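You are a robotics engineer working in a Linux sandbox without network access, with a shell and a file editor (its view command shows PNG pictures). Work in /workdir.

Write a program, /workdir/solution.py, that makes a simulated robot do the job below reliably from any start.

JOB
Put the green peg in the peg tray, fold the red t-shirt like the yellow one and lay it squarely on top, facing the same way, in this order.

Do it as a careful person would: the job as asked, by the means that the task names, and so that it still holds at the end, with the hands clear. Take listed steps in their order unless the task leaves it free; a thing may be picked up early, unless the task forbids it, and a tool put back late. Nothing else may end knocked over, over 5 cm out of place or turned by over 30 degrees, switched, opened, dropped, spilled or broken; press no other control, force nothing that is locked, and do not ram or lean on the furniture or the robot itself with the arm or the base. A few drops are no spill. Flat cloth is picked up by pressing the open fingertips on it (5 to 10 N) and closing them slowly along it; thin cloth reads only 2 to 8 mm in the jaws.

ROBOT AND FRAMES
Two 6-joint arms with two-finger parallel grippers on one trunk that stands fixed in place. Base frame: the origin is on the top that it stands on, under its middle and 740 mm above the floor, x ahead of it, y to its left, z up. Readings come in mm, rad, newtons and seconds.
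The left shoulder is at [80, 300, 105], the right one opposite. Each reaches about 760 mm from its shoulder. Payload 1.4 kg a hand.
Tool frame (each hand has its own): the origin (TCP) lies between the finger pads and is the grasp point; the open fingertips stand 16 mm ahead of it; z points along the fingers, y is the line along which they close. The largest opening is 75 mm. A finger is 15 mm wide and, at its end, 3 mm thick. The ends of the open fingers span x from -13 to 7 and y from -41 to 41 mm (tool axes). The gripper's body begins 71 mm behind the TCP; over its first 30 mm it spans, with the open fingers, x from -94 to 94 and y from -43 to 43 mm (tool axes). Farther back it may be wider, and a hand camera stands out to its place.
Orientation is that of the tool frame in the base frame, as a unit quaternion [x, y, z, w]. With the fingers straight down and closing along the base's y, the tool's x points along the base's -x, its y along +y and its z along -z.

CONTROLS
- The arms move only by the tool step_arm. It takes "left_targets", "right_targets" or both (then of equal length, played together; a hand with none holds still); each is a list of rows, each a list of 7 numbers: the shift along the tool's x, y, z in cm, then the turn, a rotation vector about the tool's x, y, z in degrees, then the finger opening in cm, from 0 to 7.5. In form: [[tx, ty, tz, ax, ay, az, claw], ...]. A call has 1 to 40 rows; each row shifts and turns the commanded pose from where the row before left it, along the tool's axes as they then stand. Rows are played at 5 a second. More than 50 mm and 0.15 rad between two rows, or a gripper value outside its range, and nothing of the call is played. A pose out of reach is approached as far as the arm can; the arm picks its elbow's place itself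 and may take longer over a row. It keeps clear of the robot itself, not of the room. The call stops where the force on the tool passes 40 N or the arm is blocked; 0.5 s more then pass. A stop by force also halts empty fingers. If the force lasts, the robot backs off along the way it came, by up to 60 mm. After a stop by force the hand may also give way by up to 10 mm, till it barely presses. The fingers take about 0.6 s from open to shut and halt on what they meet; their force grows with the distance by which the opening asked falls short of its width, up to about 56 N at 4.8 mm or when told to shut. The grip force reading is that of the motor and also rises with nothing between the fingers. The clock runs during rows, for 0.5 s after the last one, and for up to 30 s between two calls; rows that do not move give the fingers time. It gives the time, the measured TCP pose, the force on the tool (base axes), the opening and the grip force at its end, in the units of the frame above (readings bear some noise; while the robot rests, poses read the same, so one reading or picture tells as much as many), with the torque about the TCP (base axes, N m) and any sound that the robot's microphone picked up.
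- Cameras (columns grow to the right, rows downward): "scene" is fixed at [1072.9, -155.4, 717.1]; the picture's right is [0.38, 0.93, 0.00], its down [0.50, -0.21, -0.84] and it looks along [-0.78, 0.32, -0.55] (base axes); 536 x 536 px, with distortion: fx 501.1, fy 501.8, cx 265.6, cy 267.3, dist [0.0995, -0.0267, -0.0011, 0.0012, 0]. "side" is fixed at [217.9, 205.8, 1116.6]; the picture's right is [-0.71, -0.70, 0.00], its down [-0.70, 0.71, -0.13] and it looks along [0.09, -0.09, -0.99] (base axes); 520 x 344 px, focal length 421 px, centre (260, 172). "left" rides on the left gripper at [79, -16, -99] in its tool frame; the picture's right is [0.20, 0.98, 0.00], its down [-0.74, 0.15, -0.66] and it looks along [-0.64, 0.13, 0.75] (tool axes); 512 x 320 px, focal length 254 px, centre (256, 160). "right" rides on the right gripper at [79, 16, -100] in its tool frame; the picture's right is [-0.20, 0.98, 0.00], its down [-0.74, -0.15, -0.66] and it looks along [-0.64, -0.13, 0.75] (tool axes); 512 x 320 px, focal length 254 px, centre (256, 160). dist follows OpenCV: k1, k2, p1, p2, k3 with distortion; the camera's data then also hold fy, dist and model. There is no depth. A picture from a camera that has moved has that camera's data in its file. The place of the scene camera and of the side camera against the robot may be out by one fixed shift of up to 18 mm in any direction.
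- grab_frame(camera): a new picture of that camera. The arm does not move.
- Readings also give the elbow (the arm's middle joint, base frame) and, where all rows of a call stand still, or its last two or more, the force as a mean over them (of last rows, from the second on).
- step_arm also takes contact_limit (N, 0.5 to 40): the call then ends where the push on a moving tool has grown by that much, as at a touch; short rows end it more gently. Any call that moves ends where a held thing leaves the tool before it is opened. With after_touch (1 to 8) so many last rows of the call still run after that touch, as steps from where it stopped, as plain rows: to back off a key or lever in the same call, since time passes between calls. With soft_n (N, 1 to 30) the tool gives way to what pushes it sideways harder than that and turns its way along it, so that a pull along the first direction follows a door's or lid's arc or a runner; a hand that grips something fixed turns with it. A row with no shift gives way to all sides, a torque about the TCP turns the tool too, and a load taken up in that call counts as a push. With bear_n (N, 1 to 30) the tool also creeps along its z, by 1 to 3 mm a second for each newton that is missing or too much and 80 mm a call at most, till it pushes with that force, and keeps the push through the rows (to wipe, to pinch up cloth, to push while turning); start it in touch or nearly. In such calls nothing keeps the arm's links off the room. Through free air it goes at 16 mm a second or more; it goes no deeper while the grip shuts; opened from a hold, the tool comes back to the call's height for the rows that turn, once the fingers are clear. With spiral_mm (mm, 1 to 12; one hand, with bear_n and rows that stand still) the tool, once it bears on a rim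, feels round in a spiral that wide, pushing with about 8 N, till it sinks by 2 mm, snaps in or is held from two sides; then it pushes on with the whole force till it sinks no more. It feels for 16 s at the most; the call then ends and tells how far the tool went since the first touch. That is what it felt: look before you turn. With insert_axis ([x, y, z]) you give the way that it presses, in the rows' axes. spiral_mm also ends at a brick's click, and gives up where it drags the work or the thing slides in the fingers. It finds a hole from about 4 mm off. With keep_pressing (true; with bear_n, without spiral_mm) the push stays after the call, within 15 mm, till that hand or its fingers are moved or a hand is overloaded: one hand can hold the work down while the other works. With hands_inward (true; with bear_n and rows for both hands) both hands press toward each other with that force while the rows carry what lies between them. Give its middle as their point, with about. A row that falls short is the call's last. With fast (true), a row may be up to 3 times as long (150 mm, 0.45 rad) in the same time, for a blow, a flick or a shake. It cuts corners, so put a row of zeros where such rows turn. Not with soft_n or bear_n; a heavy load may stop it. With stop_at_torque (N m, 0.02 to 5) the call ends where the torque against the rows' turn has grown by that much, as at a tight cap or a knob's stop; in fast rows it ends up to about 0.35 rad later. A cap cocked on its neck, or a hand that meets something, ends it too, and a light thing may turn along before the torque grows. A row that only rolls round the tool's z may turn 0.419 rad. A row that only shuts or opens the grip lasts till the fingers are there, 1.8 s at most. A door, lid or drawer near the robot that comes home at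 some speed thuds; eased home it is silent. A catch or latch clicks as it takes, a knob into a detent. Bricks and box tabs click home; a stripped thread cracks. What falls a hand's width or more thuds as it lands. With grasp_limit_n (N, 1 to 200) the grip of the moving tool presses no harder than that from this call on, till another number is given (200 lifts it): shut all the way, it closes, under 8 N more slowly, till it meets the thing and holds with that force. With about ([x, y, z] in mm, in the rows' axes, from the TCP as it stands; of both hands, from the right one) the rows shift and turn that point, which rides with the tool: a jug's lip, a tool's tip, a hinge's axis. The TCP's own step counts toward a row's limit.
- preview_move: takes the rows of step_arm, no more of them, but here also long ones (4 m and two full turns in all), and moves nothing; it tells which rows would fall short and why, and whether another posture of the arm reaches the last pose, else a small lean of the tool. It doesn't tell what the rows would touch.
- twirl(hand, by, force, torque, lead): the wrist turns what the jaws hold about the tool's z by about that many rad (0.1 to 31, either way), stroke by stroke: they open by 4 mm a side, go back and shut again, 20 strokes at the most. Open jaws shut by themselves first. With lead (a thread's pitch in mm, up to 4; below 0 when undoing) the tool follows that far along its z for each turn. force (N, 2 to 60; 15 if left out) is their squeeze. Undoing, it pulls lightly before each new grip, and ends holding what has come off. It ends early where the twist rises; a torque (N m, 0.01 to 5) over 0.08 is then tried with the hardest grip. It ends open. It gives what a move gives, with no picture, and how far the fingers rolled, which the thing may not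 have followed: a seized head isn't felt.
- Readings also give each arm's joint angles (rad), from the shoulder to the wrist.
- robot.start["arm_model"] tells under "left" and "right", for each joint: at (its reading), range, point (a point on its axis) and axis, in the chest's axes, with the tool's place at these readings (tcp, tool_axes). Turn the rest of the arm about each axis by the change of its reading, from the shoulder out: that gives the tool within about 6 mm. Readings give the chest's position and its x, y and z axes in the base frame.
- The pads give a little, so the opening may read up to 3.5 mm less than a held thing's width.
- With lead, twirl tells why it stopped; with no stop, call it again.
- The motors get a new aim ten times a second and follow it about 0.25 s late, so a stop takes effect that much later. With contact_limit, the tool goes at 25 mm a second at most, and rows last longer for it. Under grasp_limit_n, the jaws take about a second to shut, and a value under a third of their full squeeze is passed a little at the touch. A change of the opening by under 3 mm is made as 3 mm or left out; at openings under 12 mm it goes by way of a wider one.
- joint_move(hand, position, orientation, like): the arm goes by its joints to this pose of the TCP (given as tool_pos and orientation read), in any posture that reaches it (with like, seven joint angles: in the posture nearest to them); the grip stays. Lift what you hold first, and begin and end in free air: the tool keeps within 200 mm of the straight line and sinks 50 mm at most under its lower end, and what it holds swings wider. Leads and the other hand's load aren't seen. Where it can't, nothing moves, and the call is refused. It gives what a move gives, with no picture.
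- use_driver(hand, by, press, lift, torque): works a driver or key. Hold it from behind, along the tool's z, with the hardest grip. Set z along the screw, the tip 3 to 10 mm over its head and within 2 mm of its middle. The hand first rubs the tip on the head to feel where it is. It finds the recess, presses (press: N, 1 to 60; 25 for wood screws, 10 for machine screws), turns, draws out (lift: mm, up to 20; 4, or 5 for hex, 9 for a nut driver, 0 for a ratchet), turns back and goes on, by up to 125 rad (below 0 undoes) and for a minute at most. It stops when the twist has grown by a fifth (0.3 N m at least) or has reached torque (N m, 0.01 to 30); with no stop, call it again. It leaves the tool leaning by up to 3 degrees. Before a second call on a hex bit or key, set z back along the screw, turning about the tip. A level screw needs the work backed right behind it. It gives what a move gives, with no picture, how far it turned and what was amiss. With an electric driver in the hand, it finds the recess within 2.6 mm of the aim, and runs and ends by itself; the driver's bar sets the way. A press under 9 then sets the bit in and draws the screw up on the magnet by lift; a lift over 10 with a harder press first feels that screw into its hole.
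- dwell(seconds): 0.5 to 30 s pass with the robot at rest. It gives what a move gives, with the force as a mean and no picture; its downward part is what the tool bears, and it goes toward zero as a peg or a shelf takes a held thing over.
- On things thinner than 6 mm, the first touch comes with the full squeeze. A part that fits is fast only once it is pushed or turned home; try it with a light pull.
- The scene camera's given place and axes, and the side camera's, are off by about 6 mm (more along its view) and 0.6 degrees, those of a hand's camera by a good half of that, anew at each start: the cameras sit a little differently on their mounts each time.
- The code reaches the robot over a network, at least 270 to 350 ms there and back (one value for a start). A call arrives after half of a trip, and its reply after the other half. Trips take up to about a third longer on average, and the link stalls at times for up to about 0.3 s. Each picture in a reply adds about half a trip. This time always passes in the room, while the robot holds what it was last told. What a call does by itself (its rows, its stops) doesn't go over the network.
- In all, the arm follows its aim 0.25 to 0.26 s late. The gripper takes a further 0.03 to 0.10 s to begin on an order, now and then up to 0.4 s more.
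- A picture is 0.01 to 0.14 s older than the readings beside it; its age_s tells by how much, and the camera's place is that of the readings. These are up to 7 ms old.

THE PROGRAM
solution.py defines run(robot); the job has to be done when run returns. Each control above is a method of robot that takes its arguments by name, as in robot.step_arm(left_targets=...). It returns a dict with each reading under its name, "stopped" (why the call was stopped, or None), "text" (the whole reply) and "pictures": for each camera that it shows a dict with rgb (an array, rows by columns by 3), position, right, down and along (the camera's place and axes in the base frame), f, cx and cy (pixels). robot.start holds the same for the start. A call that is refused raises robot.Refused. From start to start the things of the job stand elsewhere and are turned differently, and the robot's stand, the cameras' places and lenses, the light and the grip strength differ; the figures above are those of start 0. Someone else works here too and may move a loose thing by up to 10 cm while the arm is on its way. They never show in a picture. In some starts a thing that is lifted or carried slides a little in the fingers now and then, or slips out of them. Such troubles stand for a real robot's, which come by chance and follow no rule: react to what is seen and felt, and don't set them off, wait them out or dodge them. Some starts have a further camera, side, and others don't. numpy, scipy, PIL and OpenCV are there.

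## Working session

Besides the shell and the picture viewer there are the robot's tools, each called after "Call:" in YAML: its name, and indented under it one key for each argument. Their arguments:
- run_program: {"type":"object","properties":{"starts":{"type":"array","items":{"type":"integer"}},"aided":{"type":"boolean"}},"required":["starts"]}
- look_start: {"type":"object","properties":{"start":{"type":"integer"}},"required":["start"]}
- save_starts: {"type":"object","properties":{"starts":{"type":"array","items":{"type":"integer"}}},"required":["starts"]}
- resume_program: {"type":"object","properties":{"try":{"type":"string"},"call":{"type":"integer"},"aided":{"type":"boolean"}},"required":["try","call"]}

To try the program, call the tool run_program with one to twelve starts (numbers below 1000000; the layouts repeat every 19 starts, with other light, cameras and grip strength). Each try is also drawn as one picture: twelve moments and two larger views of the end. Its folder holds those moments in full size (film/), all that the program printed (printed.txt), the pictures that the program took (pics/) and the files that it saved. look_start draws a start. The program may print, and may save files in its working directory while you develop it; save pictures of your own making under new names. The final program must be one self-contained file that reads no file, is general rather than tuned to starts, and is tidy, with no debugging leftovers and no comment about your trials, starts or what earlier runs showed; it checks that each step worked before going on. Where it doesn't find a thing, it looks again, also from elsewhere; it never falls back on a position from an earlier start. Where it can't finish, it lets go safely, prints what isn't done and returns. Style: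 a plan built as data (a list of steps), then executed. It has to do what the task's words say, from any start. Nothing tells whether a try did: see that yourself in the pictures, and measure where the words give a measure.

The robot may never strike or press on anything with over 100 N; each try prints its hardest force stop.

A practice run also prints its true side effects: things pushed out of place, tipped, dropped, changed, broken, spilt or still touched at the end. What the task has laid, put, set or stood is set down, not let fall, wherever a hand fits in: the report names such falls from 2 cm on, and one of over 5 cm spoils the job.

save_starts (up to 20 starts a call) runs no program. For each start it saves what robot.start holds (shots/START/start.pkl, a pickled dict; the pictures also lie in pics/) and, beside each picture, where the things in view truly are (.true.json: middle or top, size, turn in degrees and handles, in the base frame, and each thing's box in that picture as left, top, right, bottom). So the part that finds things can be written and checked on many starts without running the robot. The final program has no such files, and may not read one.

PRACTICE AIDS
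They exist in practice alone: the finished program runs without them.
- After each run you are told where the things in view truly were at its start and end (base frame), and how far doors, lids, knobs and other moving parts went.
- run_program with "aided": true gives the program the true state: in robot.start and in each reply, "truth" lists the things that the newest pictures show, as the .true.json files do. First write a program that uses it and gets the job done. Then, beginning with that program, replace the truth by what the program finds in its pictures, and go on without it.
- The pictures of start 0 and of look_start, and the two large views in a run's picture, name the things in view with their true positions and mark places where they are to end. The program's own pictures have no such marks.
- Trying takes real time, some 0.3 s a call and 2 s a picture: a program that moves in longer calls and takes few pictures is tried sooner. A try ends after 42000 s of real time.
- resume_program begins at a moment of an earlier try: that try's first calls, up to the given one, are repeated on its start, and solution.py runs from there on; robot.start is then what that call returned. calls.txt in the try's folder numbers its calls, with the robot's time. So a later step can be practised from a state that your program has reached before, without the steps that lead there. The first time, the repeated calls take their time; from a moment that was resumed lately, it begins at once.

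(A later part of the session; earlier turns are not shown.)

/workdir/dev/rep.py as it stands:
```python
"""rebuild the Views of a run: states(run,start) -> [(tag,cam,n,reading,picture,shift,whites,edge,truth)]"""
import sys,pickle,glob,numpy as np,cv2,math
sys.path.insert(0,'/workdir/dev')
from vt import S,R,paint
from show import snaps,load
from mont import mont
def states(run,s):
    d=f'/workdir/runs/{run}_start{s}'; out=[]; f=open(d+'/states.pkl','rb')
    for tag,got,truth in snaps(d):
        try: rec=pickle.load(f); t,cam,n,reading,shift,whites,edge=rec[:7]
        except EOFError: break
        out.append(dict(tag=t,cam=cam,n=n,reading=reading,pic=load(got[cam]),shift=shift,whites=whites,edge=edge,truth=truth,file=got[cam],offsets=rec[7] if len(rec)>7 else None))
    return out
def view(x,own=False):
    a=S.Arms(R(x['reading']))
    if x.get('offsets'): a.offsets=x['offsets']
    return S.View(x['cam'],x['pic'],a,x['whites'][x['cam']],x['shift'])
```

```bash
cd /workdir && cat src/5_job.py
```

```text
# ----------------------------------------------------------------------------------- the job

PEG_SIZE, TRAY_SIZE, PILE_SIZE = (100.0, 18.0), (150.0, 85.0), (216.0, 176.0)
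PEG_TOP, TRAY_TOP, PILE_TOP, PACKET_TOP = 16.0, 30.0, 42.0, 64.0
HALF_LENGTH, SIDE_FOLD, SIDE_SPAN = 219.0, 90.0, 133.0
FOLDED = np.array([[-108, -88], [92, -88], [108, -48], [100, 0], [108, 48], [92, 88], [-108, 88]], float)

# How the spread t-shirt lies: its outline, the direction from hem to collar, the nearer neck point, and its length.
Lie = namedtuple("Lie", "outline up neck length")

# How the halved t-shirt lies: a point on its fold, the directions toward the collar and along the fold, away from
# the table's edge, and the middle of the collar.
Half = namedtuple("Half", "fold up side neck")


def pair(middle, angle, span):
    return {"left": middle + toward(angle) * span / 2, "right": middle - toward(angle) * span / 2}


def stages(start, end):
    return np.linspace(start, end, math.ceil(length(end - start) / 42) + 1)


def lifting(pinches, top, turn):
    """Stations from the pinches up to the places top, rising first."""
    stations = []
    for part, rise in ((0.0, 0.2), (0.1, 0.45), (0.3, 0.75), (0.6, 0.97)):
        start = {hand: pinch.point for hand, pinch in pinches.items()}
        lines = [places["left"] - places["right"] for places in (start, top)]
        middle = sum((1 - part) * start[hand] + part * top[hand] for hand in HANDS) / 2
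        span = length(lines[0] * FLAT) + (length(lines[1] * FLAT) - length(lines[0] * FLAT)) * part
        places = pair(middle * FLAT, bearing(lines[0]) + turn * (part + rise) / 2, span)
        stations.append(Station({hand: places[hand] + rise * top[hand][2] * UP for hand in HANDS}, turn * (part + rise) / 2))
    return stations


class Job(Bench):
    """The steps of the job, each with the check that tells from the overview whether it is done."""

    def __init__(self, robot):
        super().__init__(robot)
        self.tray = self.pile = self.home = self.middle = None
        self.spreads, self.pile_moved, self.laid = 0, False, False

    # The peg

    def peg_in_tray(self):
        self.tray = self.find_box(TRAY_COLOURS, (0, TRAY_TOP), TRAY_SIZE)
        self.find_pile()
        green = (GRID[self.map(["green"], PEG_TOP) > 0] - self.tray.centre) @ turned(self.tray.angle)
        return (np.abs(green[:, :2]) < np.divide(self.tray.size, 2)).all(1).sum() * CELL ** 2 > 500

    def take_peg(self):
        """Take the peg by its middle.  Returns the hand's miss there."""
        arms = self.arms
        peg = seen = self.find_box(["green"], (6, PEG_TOP - 4), PEG_SIZE)
        posture, pinches = self.stance({"left": Pinch(peg.centre * FLAT + 4 * UP, left_of(toward(peg.angle)))})
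        arms.travel(arms.shifted(posture, 62 * UP + 14 * left_of(pinches["left"].closing)), 70)
        for glance in range(3):
            last, seen = seen, self.find_again(self.grab("left"), ["green"], seen)
            if glance and length(seen.centre - last.centre) < 9:
                break
            closing = left_of(toward(seen.angle))
            closing *= np.sign(closing @ pinches["left"].closing)
            posture = arms.through(posture, [{"left": gripping(seen.centre * FLAT + 4 * UP, closing)}])[0][0]
            self.settle(posture, 52)
        arms.move([Leg([arms.shifted(posture, 6 * UP)], 52, 14), Leg([posture], 52, 8), Leg([posture], 0)], grasp_limit_n=25)
        if not 11 < arms.opening("left") < 22:
            raise Setback("the peg is not between the fingers")
        self.taken = posture
        return np.clip((seen.centre - peg.centre) * FLAT, -25, 25)

    def put_peg(self):
        arms, miss = self.arms, self.take_peg()
        tray = self.tray._replace(centre=self.tray.centre + miss / 2)
        posture, pinches = self.stance({"left": Pinch(tray.centre * FLAT + 10 * UP, left_of(toward(tray.angle)))})
        closing = pinches["left"].closing
        arms.travel(arms.shifted(posture, 95 * UP + 25 * left_of(closing) - 60 * closing), 0)
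        if arms.opening("left") < 11:
            raise Setback("the peg slipped from the fingers")
        view = self.grab("left")
        tray = self.find_again(view, TRAY_COLOURS[:2], tray)
        closing = left_of(toward(tray.angle)) * np.sign(left_of(toward(tray.angle)) @ closing)
        other = GRID[(view.map(["blue"], 18) > 0) & (np.linalg.norm(GRID - tray.centre * FLAT, axis=2) < 70)]
        aside = -13 * np.sign((other.mean(0) - tray.centre) @ closing) if len(other) > 30 else 0
        tip = arms.pose("left")[0]
        ahead = (GRID[view.map(["green"], tip[2] + 10) > 0] - tip) @ left_of(closing)
        slid = np.clip(np.percentile(ahead, 99.5) - PEG_SIZE[0] / 2, -30, 30) if len(ahead) > 20 else 0
        place = tray.centre * FLAT + aside * closing - slid * left_of(closing) + 10 * UP
        posture = arms.through(posture, [{"left": gripping(place, closing)}])[0][0]
        arms.move([Leg([arms.shifted(posture, 60 * UP)], 0, 25)])
        self.settle(arms.shifted(posture, 8 * UP), 0)
        arms.move([Leg([arms.shifted(posture, 6 * UP)], 0, 14), Leg([posture], 0, 8), Leg([posture], 27),
                   Leg([arms.shifted(posture, 50 * UP)], 27, 20)], grasp_limit_n=200)
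        self.offset, self.taken = self.offset + np.clip(0.6 * miss + 0.4 * (tray.centre - self.tray.centre), -25, 25), None

    # The pile

    def find_folded(self, colour, height):
        """The folded t-shirt of that colour, with its angle toward the collar, or None."""
        field = self.map([colour], height)
        field[GRID[..., 1] > -20] = np.minimum(field[GRID[..., 1] > -20], 0)
        outlines = blobs(field, 6000)
        if not outlines or (field > 0).sum() * CELL ** 2 < 12000:
            return None
        centre, angle = outlines[0].mean(0), math.pi / 2
        for step, reach in ((4, 70), (1, 8)):
            centre, angle, _ = fit_shape(field, FOLDED, centre, angle + np.radians(step * np.arange(-7, 8)), reach, 200)
        return Box(centre * FLAT + height * UP, angle, PILE_SIZE)

    def find_pile(self):
        seen = self.laid and self.find_folded("red", PACKET_TOP) or self.find_folded("yellow", PILE_TOP - 3)
        if not seen:
            raise Unseen("the pile is not in view")
        if not self.laid or length((seen.centre - self.pile.centre) * FLAT) > 35:
            self.pile = seen
        self.arms.boxes = [box for box in (self.tray, self.pile) if box]
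        if not self.pile_moved:
            self.home = self.pile

    def room(self):
        """How far along the table is free up to the pile."""
        return (self.pile.centre + corners_of(self.pile.size) @ turned(self.pile.angle)[:, :2].T)[:, 0].min() - 5

    def draw_pile(self, goal, angle):
        """Slide the pile to goal under the closed left fingertips, and turn it to angle on the way.

        The pile swings into line behind the fingertips.  It goes in short stages, as its t-shirts grip each other
        anew at each pause.
        """
        arms, way, self.pile_moved = self.arms, unit((goal - self.pile.centre) * FLAT), True
        top, turn = PILE_TOP * UP - 11 * INWARD, np.clip(angle - self.pile.angle, -0.25, 0.25)
        places = stages(self.pile.centre * FLAT + top + 42 * turned(-turn) @ way, goal * FLAT + top + 69 * way)
        posture, spots = self.stance({"left": Pinch(places[0], left_of(unit((places.mean(0) - FOOT["left"]) * FLAT)))})
        postures = arms.through(posture, [{"left": gripping(place, turned(part) @ spots["left"].closing)}
                                          for place, part in zip(places, np.linspace(0, turn, len(places)))])[0]
        self.touch(posture, 0, 14)
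        arms.move([Leg([pressing(one, 14)], 0, 14, rows) for one in postures[1:] for rows in (1, 3)], most=2 * WATCHED_ROWS)
        arms.move([Leg([arms.shifted(arms.posture(["left"]), 25 * UP)], 0, 14), Leg([arms.raised(postures[-1], 130)], 0)])

    def push_pile(self):
        """Push the pile home by the middle of its lowest t-shirt, with the open left fingertips brushing the table.

        The camera's side of the hand leads, as only that side is steep enough to pass under the t-shirts above.
        """
        arms, pile, miss = self.arms, self.pile, self.misses["left"] * FLAT
        way = toward(np.clip(bearing(self.home.centre - pile.centre), -0.25, 0.25))
        closing, pointing, arms.boxes = -left_of(way), 0.22 * way - UP, arms.boxes[:-1]
        start = pile.centre * FLAT + 94 * left_of(toward(pile.angle)) - 42 * way + miss
        posture = {"left": arms.solve_afresh("left", gripping(start, closing, pointing))}
        self.touch(posture, 72, 4)
        level = aim = arms.pose("left")[0][2] + 1
        for index, middle in enumerate(stages(start + 102 * way, self.home.centre * FLAT + miss)):
            facing = left_of(pose_of("left", posture["left"])[1][:, 1])
            posture = arms.through(posture, [{"left": gripping(middle - 102 * facing + aim * UP, closing, pointing)}])[0][0]
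            arms.move([Leg([posture], 72, 14)])
            aim = np.clip(aim - np.clip(0.9 * (arms.pose("left")[0][2] - level), -2, 8) * (index > 0), level - 16, level + 2)
        posture = arms.shifted(arms.posture(["left"]), 4 * UP - 30 * way)
        arms.move([Leg([posture], 72, 14), Leg([arms.raised(posture, 130)], 72)])
        self.pile = self.home

    def has_room(self):
        self.find_pile()
        return self.room() > 470

    def make_room(self):
        self.draw_pile(self.pile.centre + (530 - self.room()) * ALONG, self.pile.angle)

    def near_place(self):
        """Where both hands reach the pile, next to the t-shirt."""
        return at(np.clip(np.percentile(self.cloth()[:, 0], 97) + 112, 395, 430), self.edge + 160)

    def pile_is_near(self):
        self.find_pile()
        return (np.abs(self.pile.centre - self.near_place())[:2] < (24, 30)).all()

    def fetch_pile(self):
        self.draw_pile(self.near_place(), math.radians(88))

    def pile_is_home(self):
        self.find_pile()
        if length((self.home.centre - self.pile.centre) * FLAT) > 42:
            return False
        lowest = np.abs((GRID[self.map(["blue"], PILE_TOP / 2) > 0] - self.pile.centre) @ turned(self.pile.angle))
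        if ((lowest[:, 0] < 100) & (lowest[:, 1] > 130) & (lowest[:, 1] < 450)).sum() * CELL ** 2 > 3000:
            raise Stuck("its lowest t-shirt sticks out")
        return True

    def return_pile(self):
        if not self.laid:
            self.draw_pile(self.home.centre, self.home.angle)
        elif (self.home.centre - self.pile.centre) @ ALONG > 30:
            self.push_pile()
        else:
            raise Stuck("it stands to one side of its place")

    # The t-shirt

    def heap_is_open(self):
        return cv2.contourArea(np.float32(self.cloth()[:, :2])) > 68000

    def open_heap(self):
        """Lift the heap by its far ends, let it hang past the table's edge and draw it back over that edge."""
        outline, edge = self.cloth(2, 20), self.edge
        gaps = np.linalg.norm(outline[::2, None] - outline[::2], axis=2)
        ends = sorted(outline[::2][list(np.unravel_index(gaps.argmax(), gaps.shape))], key=lambda end: end @ at(1, 1))
        ends = [farthest(outline, end - other) for end, other in (ends, ends[::-1])]
        line = unit(ends[1] - ends[0])
        pinches = {"right": Pinch(ends[0] + 14 * line + UP, line, 55, 10 * line),
                   "left": Pinch(ends[1] - 18 * line + UP, left_of(line), 55, -10 * line)}
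        span, middle, last = gaps.max() + 25, np.clip(self.room() - 280, 200, 230), min(edge + 305, -50)
        way = [(edge - 75, 315, 0), (edge - 75, 185, 0), (edge - 20, 75, 0), (edge + 80, 38, 0), (edge + 180, 36, 0.04),
               (last - 37, 30, 0.14), (last, 10, 0.2)]
        stations = [Station(pair(at(middle, inward, up), angle, span - 2 * index), angle - bearing(line))
                    for index, (inward, up, angle) in enumerate(way)]
        route = [Leg(lifting(pinches, stations[0].places, -bearing(line)) + stations, 0)]
        self.take(pinches, route, 14)
        self.lead(route)
        self.release(stations[-1], 50)

    def lie(self):
        outline = self.cloth()
        corner = farthest(outline, at(-1, -0.8))
        seam, along_seam = line_through(stretch(outline, corner, -40, -190))
        hem, along_hem = line_through(stretch(outline, corner, 40, 190))
        up = unit(along_seam - left_of(along_hem))
        neck = farthest(outline[np.abs((outline - seam) @ left_of(up) - 110) < 40], up)
        return Lie(outline, up, neck, abs((neck - hem) @ left_of(along_hem)))

    def lies_spread(self):
        return self.spreads > 0 and self.lie().length > (372 if self.spreads < 3 else 335)

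    def spread(self):
        """Hang the t-shirt from a hem corner and the sleeve on its side, and draw it face up over the table's edge."""
        outline, edge = self.cloth(), self.edge
        sleeve = farthest(outline[outline[:, 0] > outline[:, 0].mean()], at(0.5, 1))
        hem = farthest(outline, at(-1, 0.9)) if self.spreads else farthest(outline[outline[:, 1] < edge + 180], at(1, -0.35))
        line = unit(sleeve - hem)
        if hem[1] < edge + 10:
            hem = hem + line * (edge + 10 - hem[1]) / line[1]
        inside = left_of(line) * np.sign(left_of(line) @ (outline.mean(0) - hem))
        pinches = {"right": Pinch(hem + 20 * inside + 28 * line + 3 * UP, line, 46, 8 * inside, sweep=23 * line),
                   "left": Pinch(sleeve + 20 * inward_at(outline, sleeve) + 2 * UP, left_of(line), 46, 8 * inward_at(outline, sleeve))}
        span = max(length(pinches["right"].point + 23 * line - pinches["left"].point) - 5, 290)
        rise, last, start = 50, min(edge + 305, -45), np.clip(self.room() - 420, 100, 130)
        way = [(edge - 70, 310, 0, rise), (edge - 70, 180, 0, rise), (edge - 25, 70, 0.45 * rise, 0.8 * rise),
               (edge + 70, 38, 0.85 * rise, 0.45 * rise), (edge + 190, 36, rise, 15), (last - 35, 30, rise, 5), (last, 10, rise, 0)]
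        stations = []
        for inward, up, ahead, above in way:
            ahead = min(ahead, 0.5 * (start + span - 245) - 72 - inward)
            along = math.sqrt(span ** 2 - ahead ** 2 - above ** 2)
            stations.append(Station({"right": at(start, inward, up), "left": at(start + along, inward + ahead, up + above)},
                                    math.atan2(ahead, along) - bearing(line)))
        route = [Leg(lifting(pinches, stations[0].places, -bearing(line)) + stations, 0)]
        self.take(pinches, route)
        self.spreads += 1
        self.lead(route)
        self.release(stations[-1], 46)

    def lies_halved(self):
        return self.middle is not None and 190 < np.ptp(np.percentile(self.cloth(8)[:, 0], (2, 98))) < 285

    def fold_in_half(self):
        """Lift the t-shirt by the line across its middle and lay it down with the hem half underneath."""
        if self.middle is not None and not self.lies_spread():
            raise Stuck("the t-shirt lies neither spread nor halved")
        (outline, up, neck, _), edge = self.lie(), self.edge
        across, middle = left_of(up), neck - HALF_LENGTH * up
        right, left = (crossing(outline, middle, side * across) - 22 * side * across for side in (-1, 1))
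        right += across * max(0, edge + 26 - right[1])
        beside = (neck - right) @ across
        left = right + across * min(np.clip(beside - 164 - edge, 185, 265), length(left - right))
        pinches = {"left": Pinch(left + 3 * UP, up, 42, least=2.9),
                   "right": Pinch(right + 3 * UP, up, 42, 8 * across, 2.9)}
        span, start = length(left - right) + 12, (left + right) / 2
        inmost = np.clip(edge + 80 + length(left - right) - beside, -108, -80)
        end = at(max(103, 172 + 0.75 * inmost), inmost - span / 2)
        top = end + 260 * ALONG
        lift = [Station(pair((1 - part) * start + part * top + height * UP, bearing(across) - part * bearing(up), span),
                        -part * bearing(up), hinge=across) for part, height in ((0, 50), (0.05, 120), (0.3, 200), (0.7, 255), (1, 252))]
        way = [(228, 222, 0.24), (185, 190, 0.48), (135, 152, 0.6), (75, 100, 0.6), (28, 45, 0.6), (0, 20, 0.6)]
        laying = [Station(pair(end + ahead * ALONG + height * UP, math.pi / 2, span), -bearing(up), -UP + lean * ALONG, across)
                  for ahead, height, lean in way]
        self.take(pinches, [Leg(lift + laying, 0)])
        self.middle = end + 100 * ALONG + ((neck - start) @ across + 48) * INWARD
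        self.lead([Leg(lift, 0, 40)])
        self.lead([Leg(laying, 0, 32)])
        self.release(laying[-1], 30, -26 * ALONG)

    def misses_at_pile(self, ending):
        """Touch the pile in the attitude of the ending posture, and see from its edges how far each hand misses there."""
        arms, pile, misses = self.arms, self.pile, {}
        middle = sum(pose_of(hand, joints)[0] for hand, joints in ending.items()) / 2
        self.touch(arms.shifted(ending, pile.centre * FLAT - 45 * left_of(toward(pile.angle)) + PILE_TOP * UP - middle), 0, 5)
        for hand in HANDS:
            tip = arms.pose(hand)[0]
            rise = np.clip(tip[2] - PILE_TOP, -25, 25)
            seen = self.map(["yellow"], PILE_TOP + rise - 7, [self.grab(hand)])
            misses[hand] = self.displacement(seen, "yellow", pile.centre[2], tip, np.zeros(3)) + (rise + 3) * UP
        arms.park()
        return misses

    def lies_on_pile(self):
        if not self.laid:
            return False
        local = (self.cloth(PACKET_TOP) - self.pile.centre) @ turned(self.pile.angle)
        ends = np.percentile(local[:, :2], (4, 96), axis=0) * [[-1], [1]]
        return np.abs(ends - np.divide(self.pile.size, 2)).max() < 25

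    def half(self):
        outline = self.cloth(8)
        fold, side = line_through(stretch(outline, crossing(outline, self.middle, -ALONG), -100, 60))
        up = -left_of(side)
        tip = farthest(outline[np.abs((outline - self.middle) @ side + 48) < 28], up - 0.25 * side)
        neck = self.middle + ((tip - self.middle) @ up - 8) * up + 8 * UP
        aside, clarity = self.views[0].collar(neck, up, 36)
        return Half(fold, up, side, neck + aside * (clarity > 0.2))

    def side_pinches(self, half):
        """The two pinches on the line along which the nearer side is folded."""
        fold, up, side, neck = half
        foot = fold + side * ((neck - fold) @ side - SIDE_FOLD) + 22 * up
        foot += side * np.clip(self.edge + 30 - min(foot[1], foot[1] + SIDE_SPAN * up[1]), 0, 14)
        return {"right": Pinch(foot + 4 * UP, side, 50, 8 * up, 3.2, pointing=0.45 * up - UP),
                "left": Pinch(foot + SIDE_SPAN * up + 4 * UP, -side, 50, -15 * up, 4.3, pointing=-0.3 * up - UP)}

    def way_to_pile(self, half, start):
        """The stations that lift the t-shirt from start, draw its far side onto the pile, and lay its middle back."""
        fold, up, side, neck = half
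        heading, taut = self.pile.angle - 0.04, SIDE_SPAN + 8
        collar, across, turn = toward(heading), left_of(toward(heading)), heading - bearing(up)
        centre = self.pile.centre * FLAT + PILE_TOP * UP + collar * (21 + (taut - (neck - fold) @ up) / 2)

        def station(beyond, height, lead=0.0):
            places = pair(centre + beyond * across + height * UP + 21 * lead * collar, heading, taut)
            places["right"] += 8 * lead * (across + UP)
            return Station(places, turn, hinge=up)

        far = np.clip(self.pile.centre[0] - 500, -95, -65)
        inward = [station(*one) for one in ((far, 330), (far / 2, 290), (25, 225, 0.5), (85, 212, 1), (124, 186, 1), (137, 164, 1))]
        outward = [station(*one) for one in ((86, 159, 1), (22, 103, 0.7), (4, 54, 0.3), (-42, 42), (-65, 24))]
        top = sum(inward[0].places.values()) / 2
        lift = [Station(pair((1 - part) * start + part * top * FLAT + back * side + rise * top[2] * UP,
                             bearing(up) + swing * turn, SIDE_SPAN + 4), swing * turn, hinge=up)
                for part, back, rise, swing in ((0, 5, 0.15, 0), (0, 25, 0.4, 0), (0.1, 60, 0.7, 0.05), (0.4, 50, 0.95, 0.35),
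                                                (0.7, 25, 1, 0.7))]
        return lift, inward, outward, across

    def lay_on_pile(self):
        """Lift the halved t-shirt by one side fold, and lay it on the pile with both its sides underneath."""
        if self.laid or not self.lies_halved():
            raise Stuck("the t-shirt lies neither halved on the table nor squarely on the pile")
        half = self.half()
        posture, self.pinches = self.stance(self.side_pinches(half), ways=(1,))
        lift, inward, outward, across = self.way_to_pile(half, sum(pinch.point for pinch in self.pinches.values()) / 2 * FLAT)
        goals = [{hand: goal_at(one, hand, pinch, 0) for hand, pinch in self.pinches.items()} for one in lift + inward + outward]
        there = self.misses_at_pile(self.arms.through(posture, goals)[0][-1])

        view = self.line_up(posture, 6, {"left": 50 * half.side + 18 * half.up + 22 * UP})["left"]
        aside, clarity = view.collar(half.neck + self.misses["left"], half.up, 30)
        if clarity > 0.25:
            self.misses = {"left": self.misses["left"] + aside, "right": self.misses["right"] + aside / 2}
        self.pinch(posture)
        self.lead([Leg(lift[:3], 0, 40)])
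        self.misses = there
        self.lead([Leg(lift[3:] + inward[:1], 0, 40)])
        self.lead([Leg(inward[1:], 0, 30)])
        self.lead([Leg(outward, 0, 28)])
        self.laid = True
        self.release(outward[-1], 32, -26 * across)


# ---------------------------------------------------------------------------------- the plan

# A step: what it achieves, how, how to tell that it is done, and the earlier step without which it is left out.
Step = namedtuple("Step", "words act done needs", defaults=(None,))
TRIES = 5

PLAN = [
    Step("put the green peg in the tray", Job.put_peg, Job.peg_in_tray),
    Step("make room for the red t-shirt", Job.make_room, Job.has_room),
    Step("open the heap", Job.open_heap, Job.heap_is_open, Job.make_room),
    Step("spread the t-shirt face up", Job.spread, Job.lies_spread, Job.open_heap),
    Step("fold it in half", Job.fold_in_half, Job.lies_halved, Job.spread),
    Step("bring the pile within reach of both hands", Job.fetch_pile, Job.pile_is_near, Job.fold_in_half),
    Step("fold its sides and lay it squarely on the pile", Job.lay_on_pile, Job.lies_on_pile, Job.fetch_pile),
    Step("put the pile back in its place", Job.return_pile, Job.pile_is_home),
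]


def work_at(job, step):
    """Work at a step until it is seen to be done.  Returns what stood in its way, or None."""
    trouble, fresh = None, bool(job.views)
    for tries_left in range(TRIES, -1, -1):
        try:
            if trouble:
                job.let_go()
            if trouble or not fresh:
                job.look(isinstance(trouble, Unseen))
            trouble, fresh = None, False
            if step.done(job):
                return None
            if tries_left:
                step.act(job)
        except Stuck as reason:
            return reason
        except (Setback, ValueError, IndexError, cv2.error) as error:
            trouble = error
    return trouble or "it did not come out right"


def execute(job):
    undone = {}
    for step in PLAN:
        trouble = "an earlier step failed" if step.needs in undone else work_at(job, step)
        if trouble:
            undone[step.act] = "Not done: %s (%s)." % (step.words, trouble)
    print("\n".join(undone.values()) or "Done.")
```

```bash
cd /workdir && cat dev/fin2.py; python3 dev/fin2.py 038; ls runs/038_start561 runs/038_start561/pics | head -80; cat dev/t26.py; cat dev/r36.py
```

```text
"""python3 dev/fin2.py RUN [starts]: unaided runs; packet (after laying, at the end) against the yellow seen before laying"""
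import sys,os,pickle; sys.path.insert(0,'/workdir/dev')
from rep import *
run=sys.argv[1]; only=sys.argv[2:]; ims=[]
base=pickle.load(open('/workdir/shots/0/start.pkl','rb')); arms=S.Arms(R(base)); arms.posture=lambda hands=S.HANDS: S.PARKED
def fmap(v,c,z): return v.map([c],z)
def fit(field,z):
    field=field.copy(); field[S.GRID[...,1]>-20]=np.minimum(field[S.GRID[...,1]>-20],0)
    o=S.blobs(field,6000); c,a=o[0].mean(0),math.pi/2
    for step,reach in ((4,70),(1,8)): c,a,_=S.fit_shape(field,S.FOLDED,c,a+np.radians(step*np.arange(-7,8)),reach,200)
    return c,a
def crop(v,c,a,z=55,k=1.3):
    up=S.toward(a); rt=-S.left_of(up); Y,X=np.meshgrid(np.arange(150,-150,-1/k),np.arange(-130,130,1/k),indexing='ij')
    im=cv2.remap(v.picture['rgb'][:,:,::-1].copy(),v.pixels(c*S.FLAT+X[...,None]*rt+Y[...,None]*up+z*S.UP),None,cv2.INTER_CUBIC)
    return np.uint8(np.clip(im*(170/max(1,np.percentile(im,80))),0,255)),lambda x,y:(int((x+130)*k),int((150-y)*k))
for d in sorted(glob.glob(f'/workdir/runs/{run}_start*'),key=lambda d:int(d.split('start')[1])):
    s=d.split('start')[1]
    if only and s not in only: continue
    fs=sorted(glob.glob(d+'/pics/*.png')); cam=fs[-1].split('_')[-1][:-4]
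    hand=max(i for i,f in enumerate(fs) if f.endswith('right.png'))
    V=lambda f:S.View(cam,load(f),arms)
    pre=V([f for f in fs[:hand] if f.endswith(cam+'.png')][-1]); after=[f for f in fs[hand:] if f.endswith(cam+'.png')]; lay=V(after[0]); end=V(after[-1])
    c,a=fit(fmap(pre,'yellow',39),39); up=S.toward(a); rt=-S.left_of(up)
    o=S.blobs(fmap(lay,'red',52)*(S.GRID[...,1]<0),8000)[0]; x,y=(o-c)@rt,(o-c)@up
    E=lambda p,m:(np.median(p[m&(p<0)]),np.median(p[m&(p>0)]))
    xs,ys=E(x,abs(y)<70),E(y,abs(x)<60); n,cl=lay.collar(c*S.FLAT+(ys[1]-2)*up+60*S.UP,up,36); n=n+c
    print(f'{s:>4} {cam:5} pics {len(fs)} edges L R B T (+ = outside the yellow 176x216): {-xs[0]-88:+4.0f} {xs[1]-88:+4.0f} {-ys[0]-108:+4.0f} {ys[1]-108:+4.0f}  extremes {-x.min()-88:+4.0f} {x.max()-88:+4.0f} {-y.min()-108:+4.0f} {y.max()-108:+4.0f}  size {np.ptp(x):.0f} {np.ptp(y):.0f} collar {(n-c)@rt:+3.0f} {(n-c)@up:+4.0f} {cl:.2f} yaw {math.degrees(a):.0f}')
    im,px=crop(lay,c,a); cv2.rectangle(im,px(-88,108),px(88,-108),(0,255,255),1); cv2.putText(im,s,(5,15),0,0.55,(0,255,255),1); ims.append(im)
    try: c2,a2=fit(fmap(end,'red',55),55)
    except IndexError: c2,a2=c,a
    im,px=crop(end,c2,a2); cv2.putText(im,s+' end',(5,15),0,0.55,(0,255,255),1); ims.append(im)
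for k in range(0,len(ims),12): cv2.imwrite(f'/workdir/dev/o{k//12}.png',mont(ims[k:k+12],4))
 551 side  pics 29 edges L R B T (+ = outside the yellow 176x216):  +14   -3   -3   +7  extremes  +18   -1   +6  +13  size 193 235 collar -10   +0 0.34 yaw 86
 552 side  pics 29 edges L R B T (+ = outside the yellow 176x216):   -6  +17   +4   -3  extremes   +4  +19   +6   +4  size 199 226 collar  -2   +0 0.27 yaw 88
 553 side  pics 29 edges L R B T (+ = outside the yellow 176x216):   +9   -3   -1   +7  extremes  +10   -1   +9  +10  size 186 235 collar -14   -0 0.52 yaw 93
 554 side  pics 29 edges L R B T (+ = outside the yellow 176x216):   -8   +9   +1   +3  extremes   -5  +11   +3  +12  size 182 231 collar +12   +0 0.30 yaw 93
 555 side  pics 29 edges L R B T (+ = outside the yellow 176x216):  +10   -4   +8   -1  extremes  +14   -1  +11   +5  size 189 231 collar  -6   +0 0.47 yaw 91
 556 side  pics 29 edges L R B T (+ = outside the yellow 176x216):   +2   +0   +2   +3  extremes   +6   +6   +6  +10  size 188 232 collar  -2   -0 0.41 yaw 90
 557 side  pics 29 edges L R B T (+ = outside the yellow 176x216):   +8  +12   +4   +5  extremes   +8  +18   +6  +12  size 202 234 collar  +6   +0 0.61 yaw 90
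 558 side  pics 29 edges L R B T (+ = outside the yellow 176x216):   +8   +2  +11   +1  extremes  +13   +6  +17   +6  size 196 240 collar  -2   -0 0.61 yaw 102
 559 side  pics 29 edges L R B T (+ = outside the yellow 176x216):   +2   +2   +8   +0  extremes   +8   +3   +9   +7  size 187 232 collar  +8   -0 0.28 yaw 91
 560 side  pics 29 edges L R B T (+ = outside the yellow 176x216):   +4   -1   +0   +6  extremes   +4   +0   +2  +12  size 180 230 collar  -6   -0 0.20 yaw 90
 561 side  pics 29 edges L R B T (+ = outside the yellow 176x216):  +14   -3   -6   +7  extremes  +16   +1   -3  +18  size 193 231 collar -14   +0 0.49 yaw 88
 562 side  pics 36 edges L R B T (+ = outside the yellow 176x216):  +14   +6   +6   +0  extremes  +24  +10   +8   +8  size 210 232 collar  +0   +0 0.29 yaw 90
runs/038_start561:
calls.txt
film
film.png
pics
printed.txt
solution.py

runs/038_start561/pics:
000_left.json
000_left.png
000_right.json
000_right.png
000_scene.json
000_scene.png
000_side.json
000_side.png
003_left.json
003_left.png
004_right.json
004_right.png
007_side.json
007_side.png
008_scene.json
008_scene.png
009_side.json
009_side.png
012_left.json
012_left.png
015_left.json
015_left.png
020_left.json
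020_left.png
027_side.json
027_side.png
030_right.json
030_right.png
031_left.json
031_left.png
042_side.json
042_side.png
045_right.json
045_right.png
046_left.json
046_left.png
058_side.json
058_side.png
061_left.json
061_left.png
062_right.json
062_right.png
071_side.json
071_side.png
080_side.json
080_side.png
084_left.json
084_left.png
085_right.json
085_right.png
089_right.json
089_right.png
090_left.json
090_left.png
103_side.json
103_side.png
116_side.json
116_side.png
import sys,re; sys.path.insert(0,'/workdir/dev')
from rep import *
np.set_printoptions(precision=1,suppress=True,linewidth=200)
out=[]
for d in sorted(glob.glob('/workdir/runs/0[23][2346]_start*')):
    run,s=d.split('/')[-1].split('_start')
    if run not in ('026','033','024','022'): continue
    X=[x for x in states(run,s) if x['tag']=='put_peg']
    L=[x for x in X if x['cam']=='left']; 
    if len(L)<3 or X[-1]['cam']=='left': continue
    T=X[-1]['truth']; tr,pg=T['peg tray'],T['green peg']
    c=S.TO_TABLE@tr['centre']; a=math.radians(tr['yaw']-45); F=S.turned(a)
    x=L[-1]; v=view(x); tip=S.Arms(R(x['reading'])).pose('left')[0]
    if tip[2]>150: continue
    if (v.position-c)@F[:,1]<0: F=S.turned(a+math.pi)
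    res=(S.TO_TABLE@pg['centre']-c)@F
    e=[]
    for size,hs in (((154,89.5),(30,)),((150,85),(30,)),((150,85),(0,30))):
        f=np.min([v.map(S.TRAY_COLOURS[:2],h) for h in hs],0)
        cc,aa,sc=S.fit_shape(f,S.corners_of(size),c,a+np.radians(np.arange(-12,13,2)),50,25.); e.append(np.r_[((cc-c)@F)[:2],sc*100])
    print(run,s,'peg in tray',res,round(math.degrees(S.wrapped(math.radians(pg['yaw']-tr['yaw']),math.pi))),'cam',((v.position-c)@F),*e)
    out.append(np.r_[res,np.concatenate(e)])
out=np.array(out); print(out.mean(0)); print(out.std(0))
def run(robot):
    del PLAN[1:]
    execute(Job(robot))
```

```bash
cd /workdir && cat src/3_see.py
```

```text
# ------------------------------------------------------------------------------------ vision

CELL, GRID_CORNER, GRID_SHAPE = 2.0, at(-230, -500), (390, 620)

# Colours as (least hue, greatest hue, least saturation), measured against the bare table.
HUES = {"red": (-35, 25, 0.27), "brown": (22, 62, 0.17), "yellow": (58, 100, 0.21), "green": (100, 178, 0.13),
        "blue": (190, 280, 0.17)}
TRAY_COLOURS = ("brown", "blue", "green")
COLLAR, NECKLINE = 57.0, 40.0

# A rectangular thing: the middle of its top, the bearing of its length, and (length, width).
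Box = namedtuple("Box", "centre angle size")


def cell_of(point):
    return np.round((point - GRID_CORNER)[..., :2] / CELL).astype(int)


def place_of(cells):
    return GRID_CORNER + CELL * np.asarray(cells, float) @ np.eye(2, 3)


GRID = place_of(np.dstack(np.indices(GRID_SHAPE)[::-1]))


def window(field, point, half):
    """The part of a map that lies within half cells of point; zero beyond the map."""
    column, row = cell_of(point)
    return cv2.warpAffine(field, np.float32([[1, 0, half - column], [0, 1, half - row]]), (2 * half + 1,) * 2)


class View:
    """A picture, with what is needed to lay it out as a map of the table."""

    def __init__(self, camera, picture, arms, white=np.array([0.06, 0.16, 5.0]), shift=0.0):
        self.picture = picture
        self.position = TO_TABLE @ picture["position"] + shift
        self.axes = TO_TABLE @ np.column_stack([picture[name] for name in ("right", "down", "along")])
        if camera in HANDS:
            (read_tip, read_axes), (tip, axes) = arms.read_pose(camera), arms.pose(camera)
            self.position, self.axes = tip + axes @ read_axes.T @ (self.position - read_tip), axes @ read_axes.T @ self.axes
        logs = np.log(cv2.GaussianBlur(np.float32(picture["rgb"]), (0, 0), 0.7) + 4)
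        self.tones = np.dstack([logs[..., 0] - logs[..., 1], logs[..., 1] - logs[..., 2], logs.mean(2)])
        self.clear = self.unhidden(camera, arms)
        self.white = self.table_tone(white)

    def pixels(self, points):
        x, y, depth = np.moveaxis((points - self.position) @ self.axes, -1, 0)
        x, y = x / np.maximum(depth, 1), y / np.maximum(depth, 1)
        if "dist" in self.picture:
            k1, k2, p1, p2, k3 = self.picture["dist"]
            square = np.minimum(x * x + y * y, 1.5)
            gain = 1 + square * (k1 + square * (k2 + square * k3))
            x, y = (x * gain + 2 * p1 * x * y + p2 * (square + 2 * x * x),
                    y * gain + 2 * p2 * x * y + p1 * (square + 2 * y * y))
        focal = self.picture["f"]
        pixels = np.stack([self.picture["cx"] + focal * x, self.picture["cy"] + self.picture.get("fy", focal) * y], -1)
        return np.where(depth[..., None] > 1, np.clip(pixels - 0.5, -5000, 5000), -5000).astype(np.float32)

    def rays(self, pixels):
        """The lines of sight through pixels, the lens's distortion aside."""
        rays = (pixels - (self.picture["cx"], self.picture["cy"])) / self.picture["f"] @ self.axes[:, :2].T + self.axes[:, 2]
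        return rays / np.linalg.norm(rays, axis=-1, keepdims=True)

    def unhidden(self, camera, arms):
        """Which pixels the robot itself does not cover."""
        clear = np.ones(self.tones.shape[:2], np.uint8)
        balls = [(height * POLE, 45 if height < 40 else 16) for height in range(20, 900, 20)]
        for hand, joints in arms.posture().items():
            tip, axes = arms.pose(hand)
            if hand == camera:
                gap = arms.opening(hand) / 2
                solids = [[(x, side * y, z) for z, xs, ys in ((3, (-13, 13), (gap - 3, gap + 7)),
                                                              (-40, (-20, 22), (gap - 3, gap + 22)),
                                                              (-75, (-20, 22), (gap - 3, gap + 27)))
                           for x in xs for y in ys] for side in (-1, 1)]
                solids.append([(x, y, z) for x in (-60, 14) for y in (-52, 52) for z in (-70, -95)])
                for solid in solids:
                    cv2.fillConvexPoly(clear, cv2.convexHull(np.int32(self.pixels(tip + solid @ axes.T))), 0)
            else:
                balls += list(zip(chain(hand, joints)[2][0], RADII))
                balls += [(tip + axes @ at(0, side * arms.opening(hand) / 2, -20), 20) for side in (-1, 1)]
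            balls += [(FOOT[hand] + height * UP, 55) for height in (30, 100, 170)]
        rays = self.rays(np.dstack(np.indices(clear.shape)[::-1, 1::3, 1::3]))
        centres, radii = (np.array(column) for column in zip(*balls))
        tangents = np.sqrt(np.maximum(1, ((centres - self.position) ** 2).sum(1) - (radii + 12) ** 2))
        free = np.uint8((rays @ (centres - self.position).T < tangents).all(2))
        return clear * cv2.resize(free, clear.shape[::-1], interpolation=cv2.INTER_NEAREST)

    def twist(self):
        """The small turn of the camera that sets the room's straight edges square to the table; zero if few show."""
        gray = cv2.resize(cv2.cvtColor(self.picture["rgb"], cv2.COLOR_RGB2GRAY), None, None, 2, 2, cv2.INTER_CUBIC)
        lines = cv2.createLineSegmentDetector().detect(cv2.createCLAHE(4, (6, 4)).apply(cv2.GaussianBlur(gray, (0, 0), 1.5)))[0]
        ends = np.reshape([] if lines is None else lines, (-1, 2, 2)) / 2 + 0.25
        columns, rows = np.int32(ends.mean(1) - 0.5).T
        spans = np.linalg.norm(ends[:, 0] - ends[:, 1], axis=1) * self.clear[rows, columns]
        rays, spans, twist = self.rays(ends[spans > 22]), spans[spans > 22], np.zeros(3)
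        planes = np.cross(rays[:, 0], rays[:, 1])
        planes /= np.linalg.norm(planes, axis=1, keepdims=True)
        for slack in np.geomspace(0.12, 0.015, 25):
            normals = planes @ Rotation.from_rotvec(twist).as_matrix().T
            runs = np.eye(3)[np.abs(normals[:, :2]).argmin(1)]
            errors, slopes = (normals * runs).sum(1), np.cross(normals, runs)
            weighted = slopes.T * (spans / 50) ** 1.5 / (1 + (errors / slack) ** 2) ** 2
            twist -= np.linalg.solve(weighted @ slopes + 0.01 * np.eye(3), weighted @ errors + 0.01 * twist)
        return twist * ((np.abs(errors) < 0.015).sum() > 10 + 0.5 * len(errors))

    def sample(self, height):
        """The tones on the level plane at height, and where they are known."""
        pixels = self.pixels(GRID + height * UP)
        return cv2.remap(self.tones, pixels, None, cv2.INTER_LINEAR), cv2.remap(self.clear, pixels, None, cv2.INTER_NEAREST)

    def table_tone(self, usual):
        """The tone of the bare table, or the usual one where too little of it shows."""
        tones, known = self.sample(0)
        pale = tones[(known > 0) & (np.abs(tones[..., 0]) < 0.25) & (np.abs(tones[..., 1] - 0.12) < 0.32)
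                     & (np.abs(GRID[..., 1] + 80) < 250)]
        return np.median(pale[pale[:, 2] >= np.median(pale[:, 2])], 0) if len(pale) > 400 else usual

    def map(self, colours, height):
        """Evidence for the colours on the plane at height: 1 where seen, -1 where not, 0 where unknown."""
        tones, known = self.sample(height)
        a, b, _ = np.moveaxis(tones - self.white, -1, 0)
        hue, saturation = (np.degrees(np.arctan2(b, a)) + 60) % 360 - 60, np.hypot(a, b)
        strength = np.max([saturation / least * ((hue > low) & (hue < high))
                           for low, high, least in map(HUES.get, colours)], 0)
        return np.float32(np.clip(4 * (strength - 1), -1, 1) * known)

    def collar(self, near, up, reach):
        """How far aside from a point the middle of the collar's round seams lies, and how clearly they show (0 to 1)."""
        angles, steps, depths = np.linspace(-1.3, 1.3, 60), np.arange(-reach, reach + 1, CELL), np.arange(-14, 15, CELL)
        arc = np.outer(-np.cos(angles), up) + np.outer(np.sin(angles), left_of(up))
        centres = (near + depths[:, None, None] * up + steps[:, None] * left_of(up)).reshape(-1, 3)
        distance = length(near - self.position)
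        light = cv2.GaussianBlur(self.tones[..., 2], (0, 0), 0.7 * self.picture["f"] / distance)
        red = np.float32(self.clear * (self.tones[..., 0] - self.white[0] > HUES["red"][2]))

        def ring(image, radius):
            values = cv2.remap(image, self.pixels(centres[:, None] + radius * arc), None, cv2.INTER_LINEAR)
            return ndimage.uniform_filter1d(values, 5, axis=1)

        def seam(radius):
            flanks = np.array([[ring(light, radius + give + side) - ring(light, radius + give) for give in (-2, 0, 2)]
                               for side in (-5, 5)])
            darker = (flanks.min(0) - 0.3 * np.ptp(flanks, axis=0)).max(0)
            return (np.clip(darker / 0.05, -0.3, 1) * ring(red, radius + 6)).mean(1)

        scores = 0.6 * seam(COLLAR) + 0.4 * seam(NECKLINE) if distance < 500 else seam(COLLAR)
        scores = ndimage.gaussian_filter(scores.reshape(len(depths), -1), 0.7).ravel()
        best = (scores - 0.1 * ((centres - near) ** 2).sum(1) / reach ** 2).argmax()
        return left_of(up) * ((centres[best] - near) @ left_of(up)), float(scores[best])

    def front_edge(self):
        """How far inward the table's front edge lies: where the bare top ends."""
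        tones, known = self.sample(0)
        a, b, light = np.moveaxis(tones - self.white, -1, 0)
        bare = known * np.where((np.hypot(a, b) < 0.1) & (light > -0.45), 1.0, -1.0)
        rise = np.cumsum(bare[:, np.abs(GRID[0, :, 0] - 300) < 450].sum(1))
        sharpness = rise[20:] - 2 * rise[10:-10] + rise[:-20]
        return GRID[10 + sharpness[:GRID_SHAPE[0] // 3].argmax(), 0, 1] + CELL / 2


def agreement(field, pattern):
    """How well pattern agrees with field (-1 to 1), for each shift from the middle of field."""
    pattern = np.float32(pattern)
    overlap = cv2.matchTemplate(np.abs(field), np.abs(pattern), cv2.TM_CCORR)
    return cv2.matchTemplate(field, pattern, cv2.TM_CCORR) / (overlap + 0.05 * np.abs(pattern).sum() + 1e-6)


def peak(scores, slack):
    """The shift with the best score, and that score; shifts beyond slack count for less."""
    shifts = CELL * (np.dstack(np.indices(scores.shape)[::-1]) - len(scores) // 2)
    best = np.unravel_index((scores - 0.02 * (shifts ** 2).sum(2) / slack ** 2).argmax(), scores.shape)
    return at(*shifts[best]), float(scores[best])


def fit_shape(field, corners, centre, angles, reach, slack=60.0, margin=12.0):
    """Where near centre, and at which of the angles, a polygon best matches a map; and how well."""
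    half = int((np.linalg.norm(corners, axis=1).max() + margin) / CELL) + 2
    part, best = window(field, centre, half + int(reach / CELL)), None
    for angle in angles:
        inside = np.zeros((2 * half + 1,) * 2, np.uint8)
        cv2.fillPoly(inside, [np.int32(16 * (corners @ turned(angle)[:2, :2].T / CELL + half))], 1, shift=4)
        within = inside * np.where(ndimage.distance_transform_edt(inside) * CELL <= margin, 1.0, 0.15)
        around = (inside - 1.0) * (ndimage.distance_transform_edt(1 - inside) * CELL <= margin)
        shift, score = peak((agreement(part, within) + agreement(part, around)) / 2, slack)
        if best is None or score > best[2]:
            best = (place_of(cell_of(centre)) + shift + centre[2] * UP, angle, score)
    return best


def corners_of(size):
    return np.array([[1, 1], [-1, 1], [-1, -1], [1, -1]]) * np.divide(size, 2)


def blobs(field, least_area):
    """The outlines of the patches in a map, largest first; hidden cells count as the nearest known ones."""
    gap, nearest = ndimage.distance_transform_edt(field == 0, return_indices=True)
    mask = np.uint8((field[tuple(nearest)] > 0) & (gap < 25))
    mask = cv2.morphologyEx(cv2.morphologyEx(mask, cv2.MORPH_CLOSE, np.ones((3, 3))), cv2.MORPH_OPEN, np.ones((3, 3)))
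    contours = sorted(cv2.findContours(mask, cv2.RETR_EXTERNAL, cv2.CHAIN_APPROX_NONE)[0], key=cv2.contourArea, reverse=True)
    return [evenly(place_of(contour[:, 0])) for contour in contours if cv2.contourArea(contour) * CELL ** 2 >= least_area]


def evenly(outline):
    """The closed outline, smoothed, with one point to a millimetre; it runs clockwise."""
    outline = ndimage.uniform_filter1d(outline, 3, axis=0, mode="wrap")
    arcs = np.concatenate([[0], np.cumsum(np.linalg.norm(outline - np.roll(outline, -1, 0), axis=1))])
    return np.column_stack([np.interp(np.arange(arcs[-1]), arcs[:-1], column, period=arcs[-1]) for column in outline.T])


def stretch(outline, point, start, end):
    """The part of an outline from start to end millimetres on from point, which count clockwise."""
    nearest = np.linalg.norm(outline - point, axis=1).argmin()
    return outline[(nearest + np.arange(start, end, np.sign(end - start))) % len(outline)]


def line_through(points):
    """A point on the line that most of the points lie on, and its direction from the first to the last."""
    dx, dy, x, y = cv2.fitLine(np.float32(points[:, :2]), cv2.DIST_L1, 0, 0.01, 0.01).ravel()
    return at(x, y), at(dx, dy) * np.sign(at(dx, dy) @ (points[-1] - points[0]) or 1)


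def crossing(outline, point, direction):
    """Where the line from point in a direction last leaves an outline."""
    aside = np.abs((outline - point) @ left_of(direction))
    return point + direction * ((outline[aside < aside.min() + 3] - point) @ direction).max()


def box_round(outline, height=0.0):
    centre, size, degrees = cv2.minAreaRect(np.float32(outline[:, :2]))
    angle = math.radians(degrees) + (math.pi / 2 if size[1] > size[0] else 0)
    return Box(at(*centre, height), wrapped(angle, math.pi), (max(size), min(size)))


def farthest(outline, direction):
    """The end of an outline in a direction."""
    extent = outline @ unit(direction)
    ends = outline[extent > extent.max() - 3]
    return ends[np.linalg.norm(ends - outline[extent.argmax()], axis=1) < 25].mean(0)


def inward_at(outline, point, radius=45):
    """The direction from a point on an outline into the shape."""
    near = stretch(outline, point, -radius, radius)
    return unit(6 * left_of(unit(near[0] - near[-1])) + near.mean(0) - point)
```

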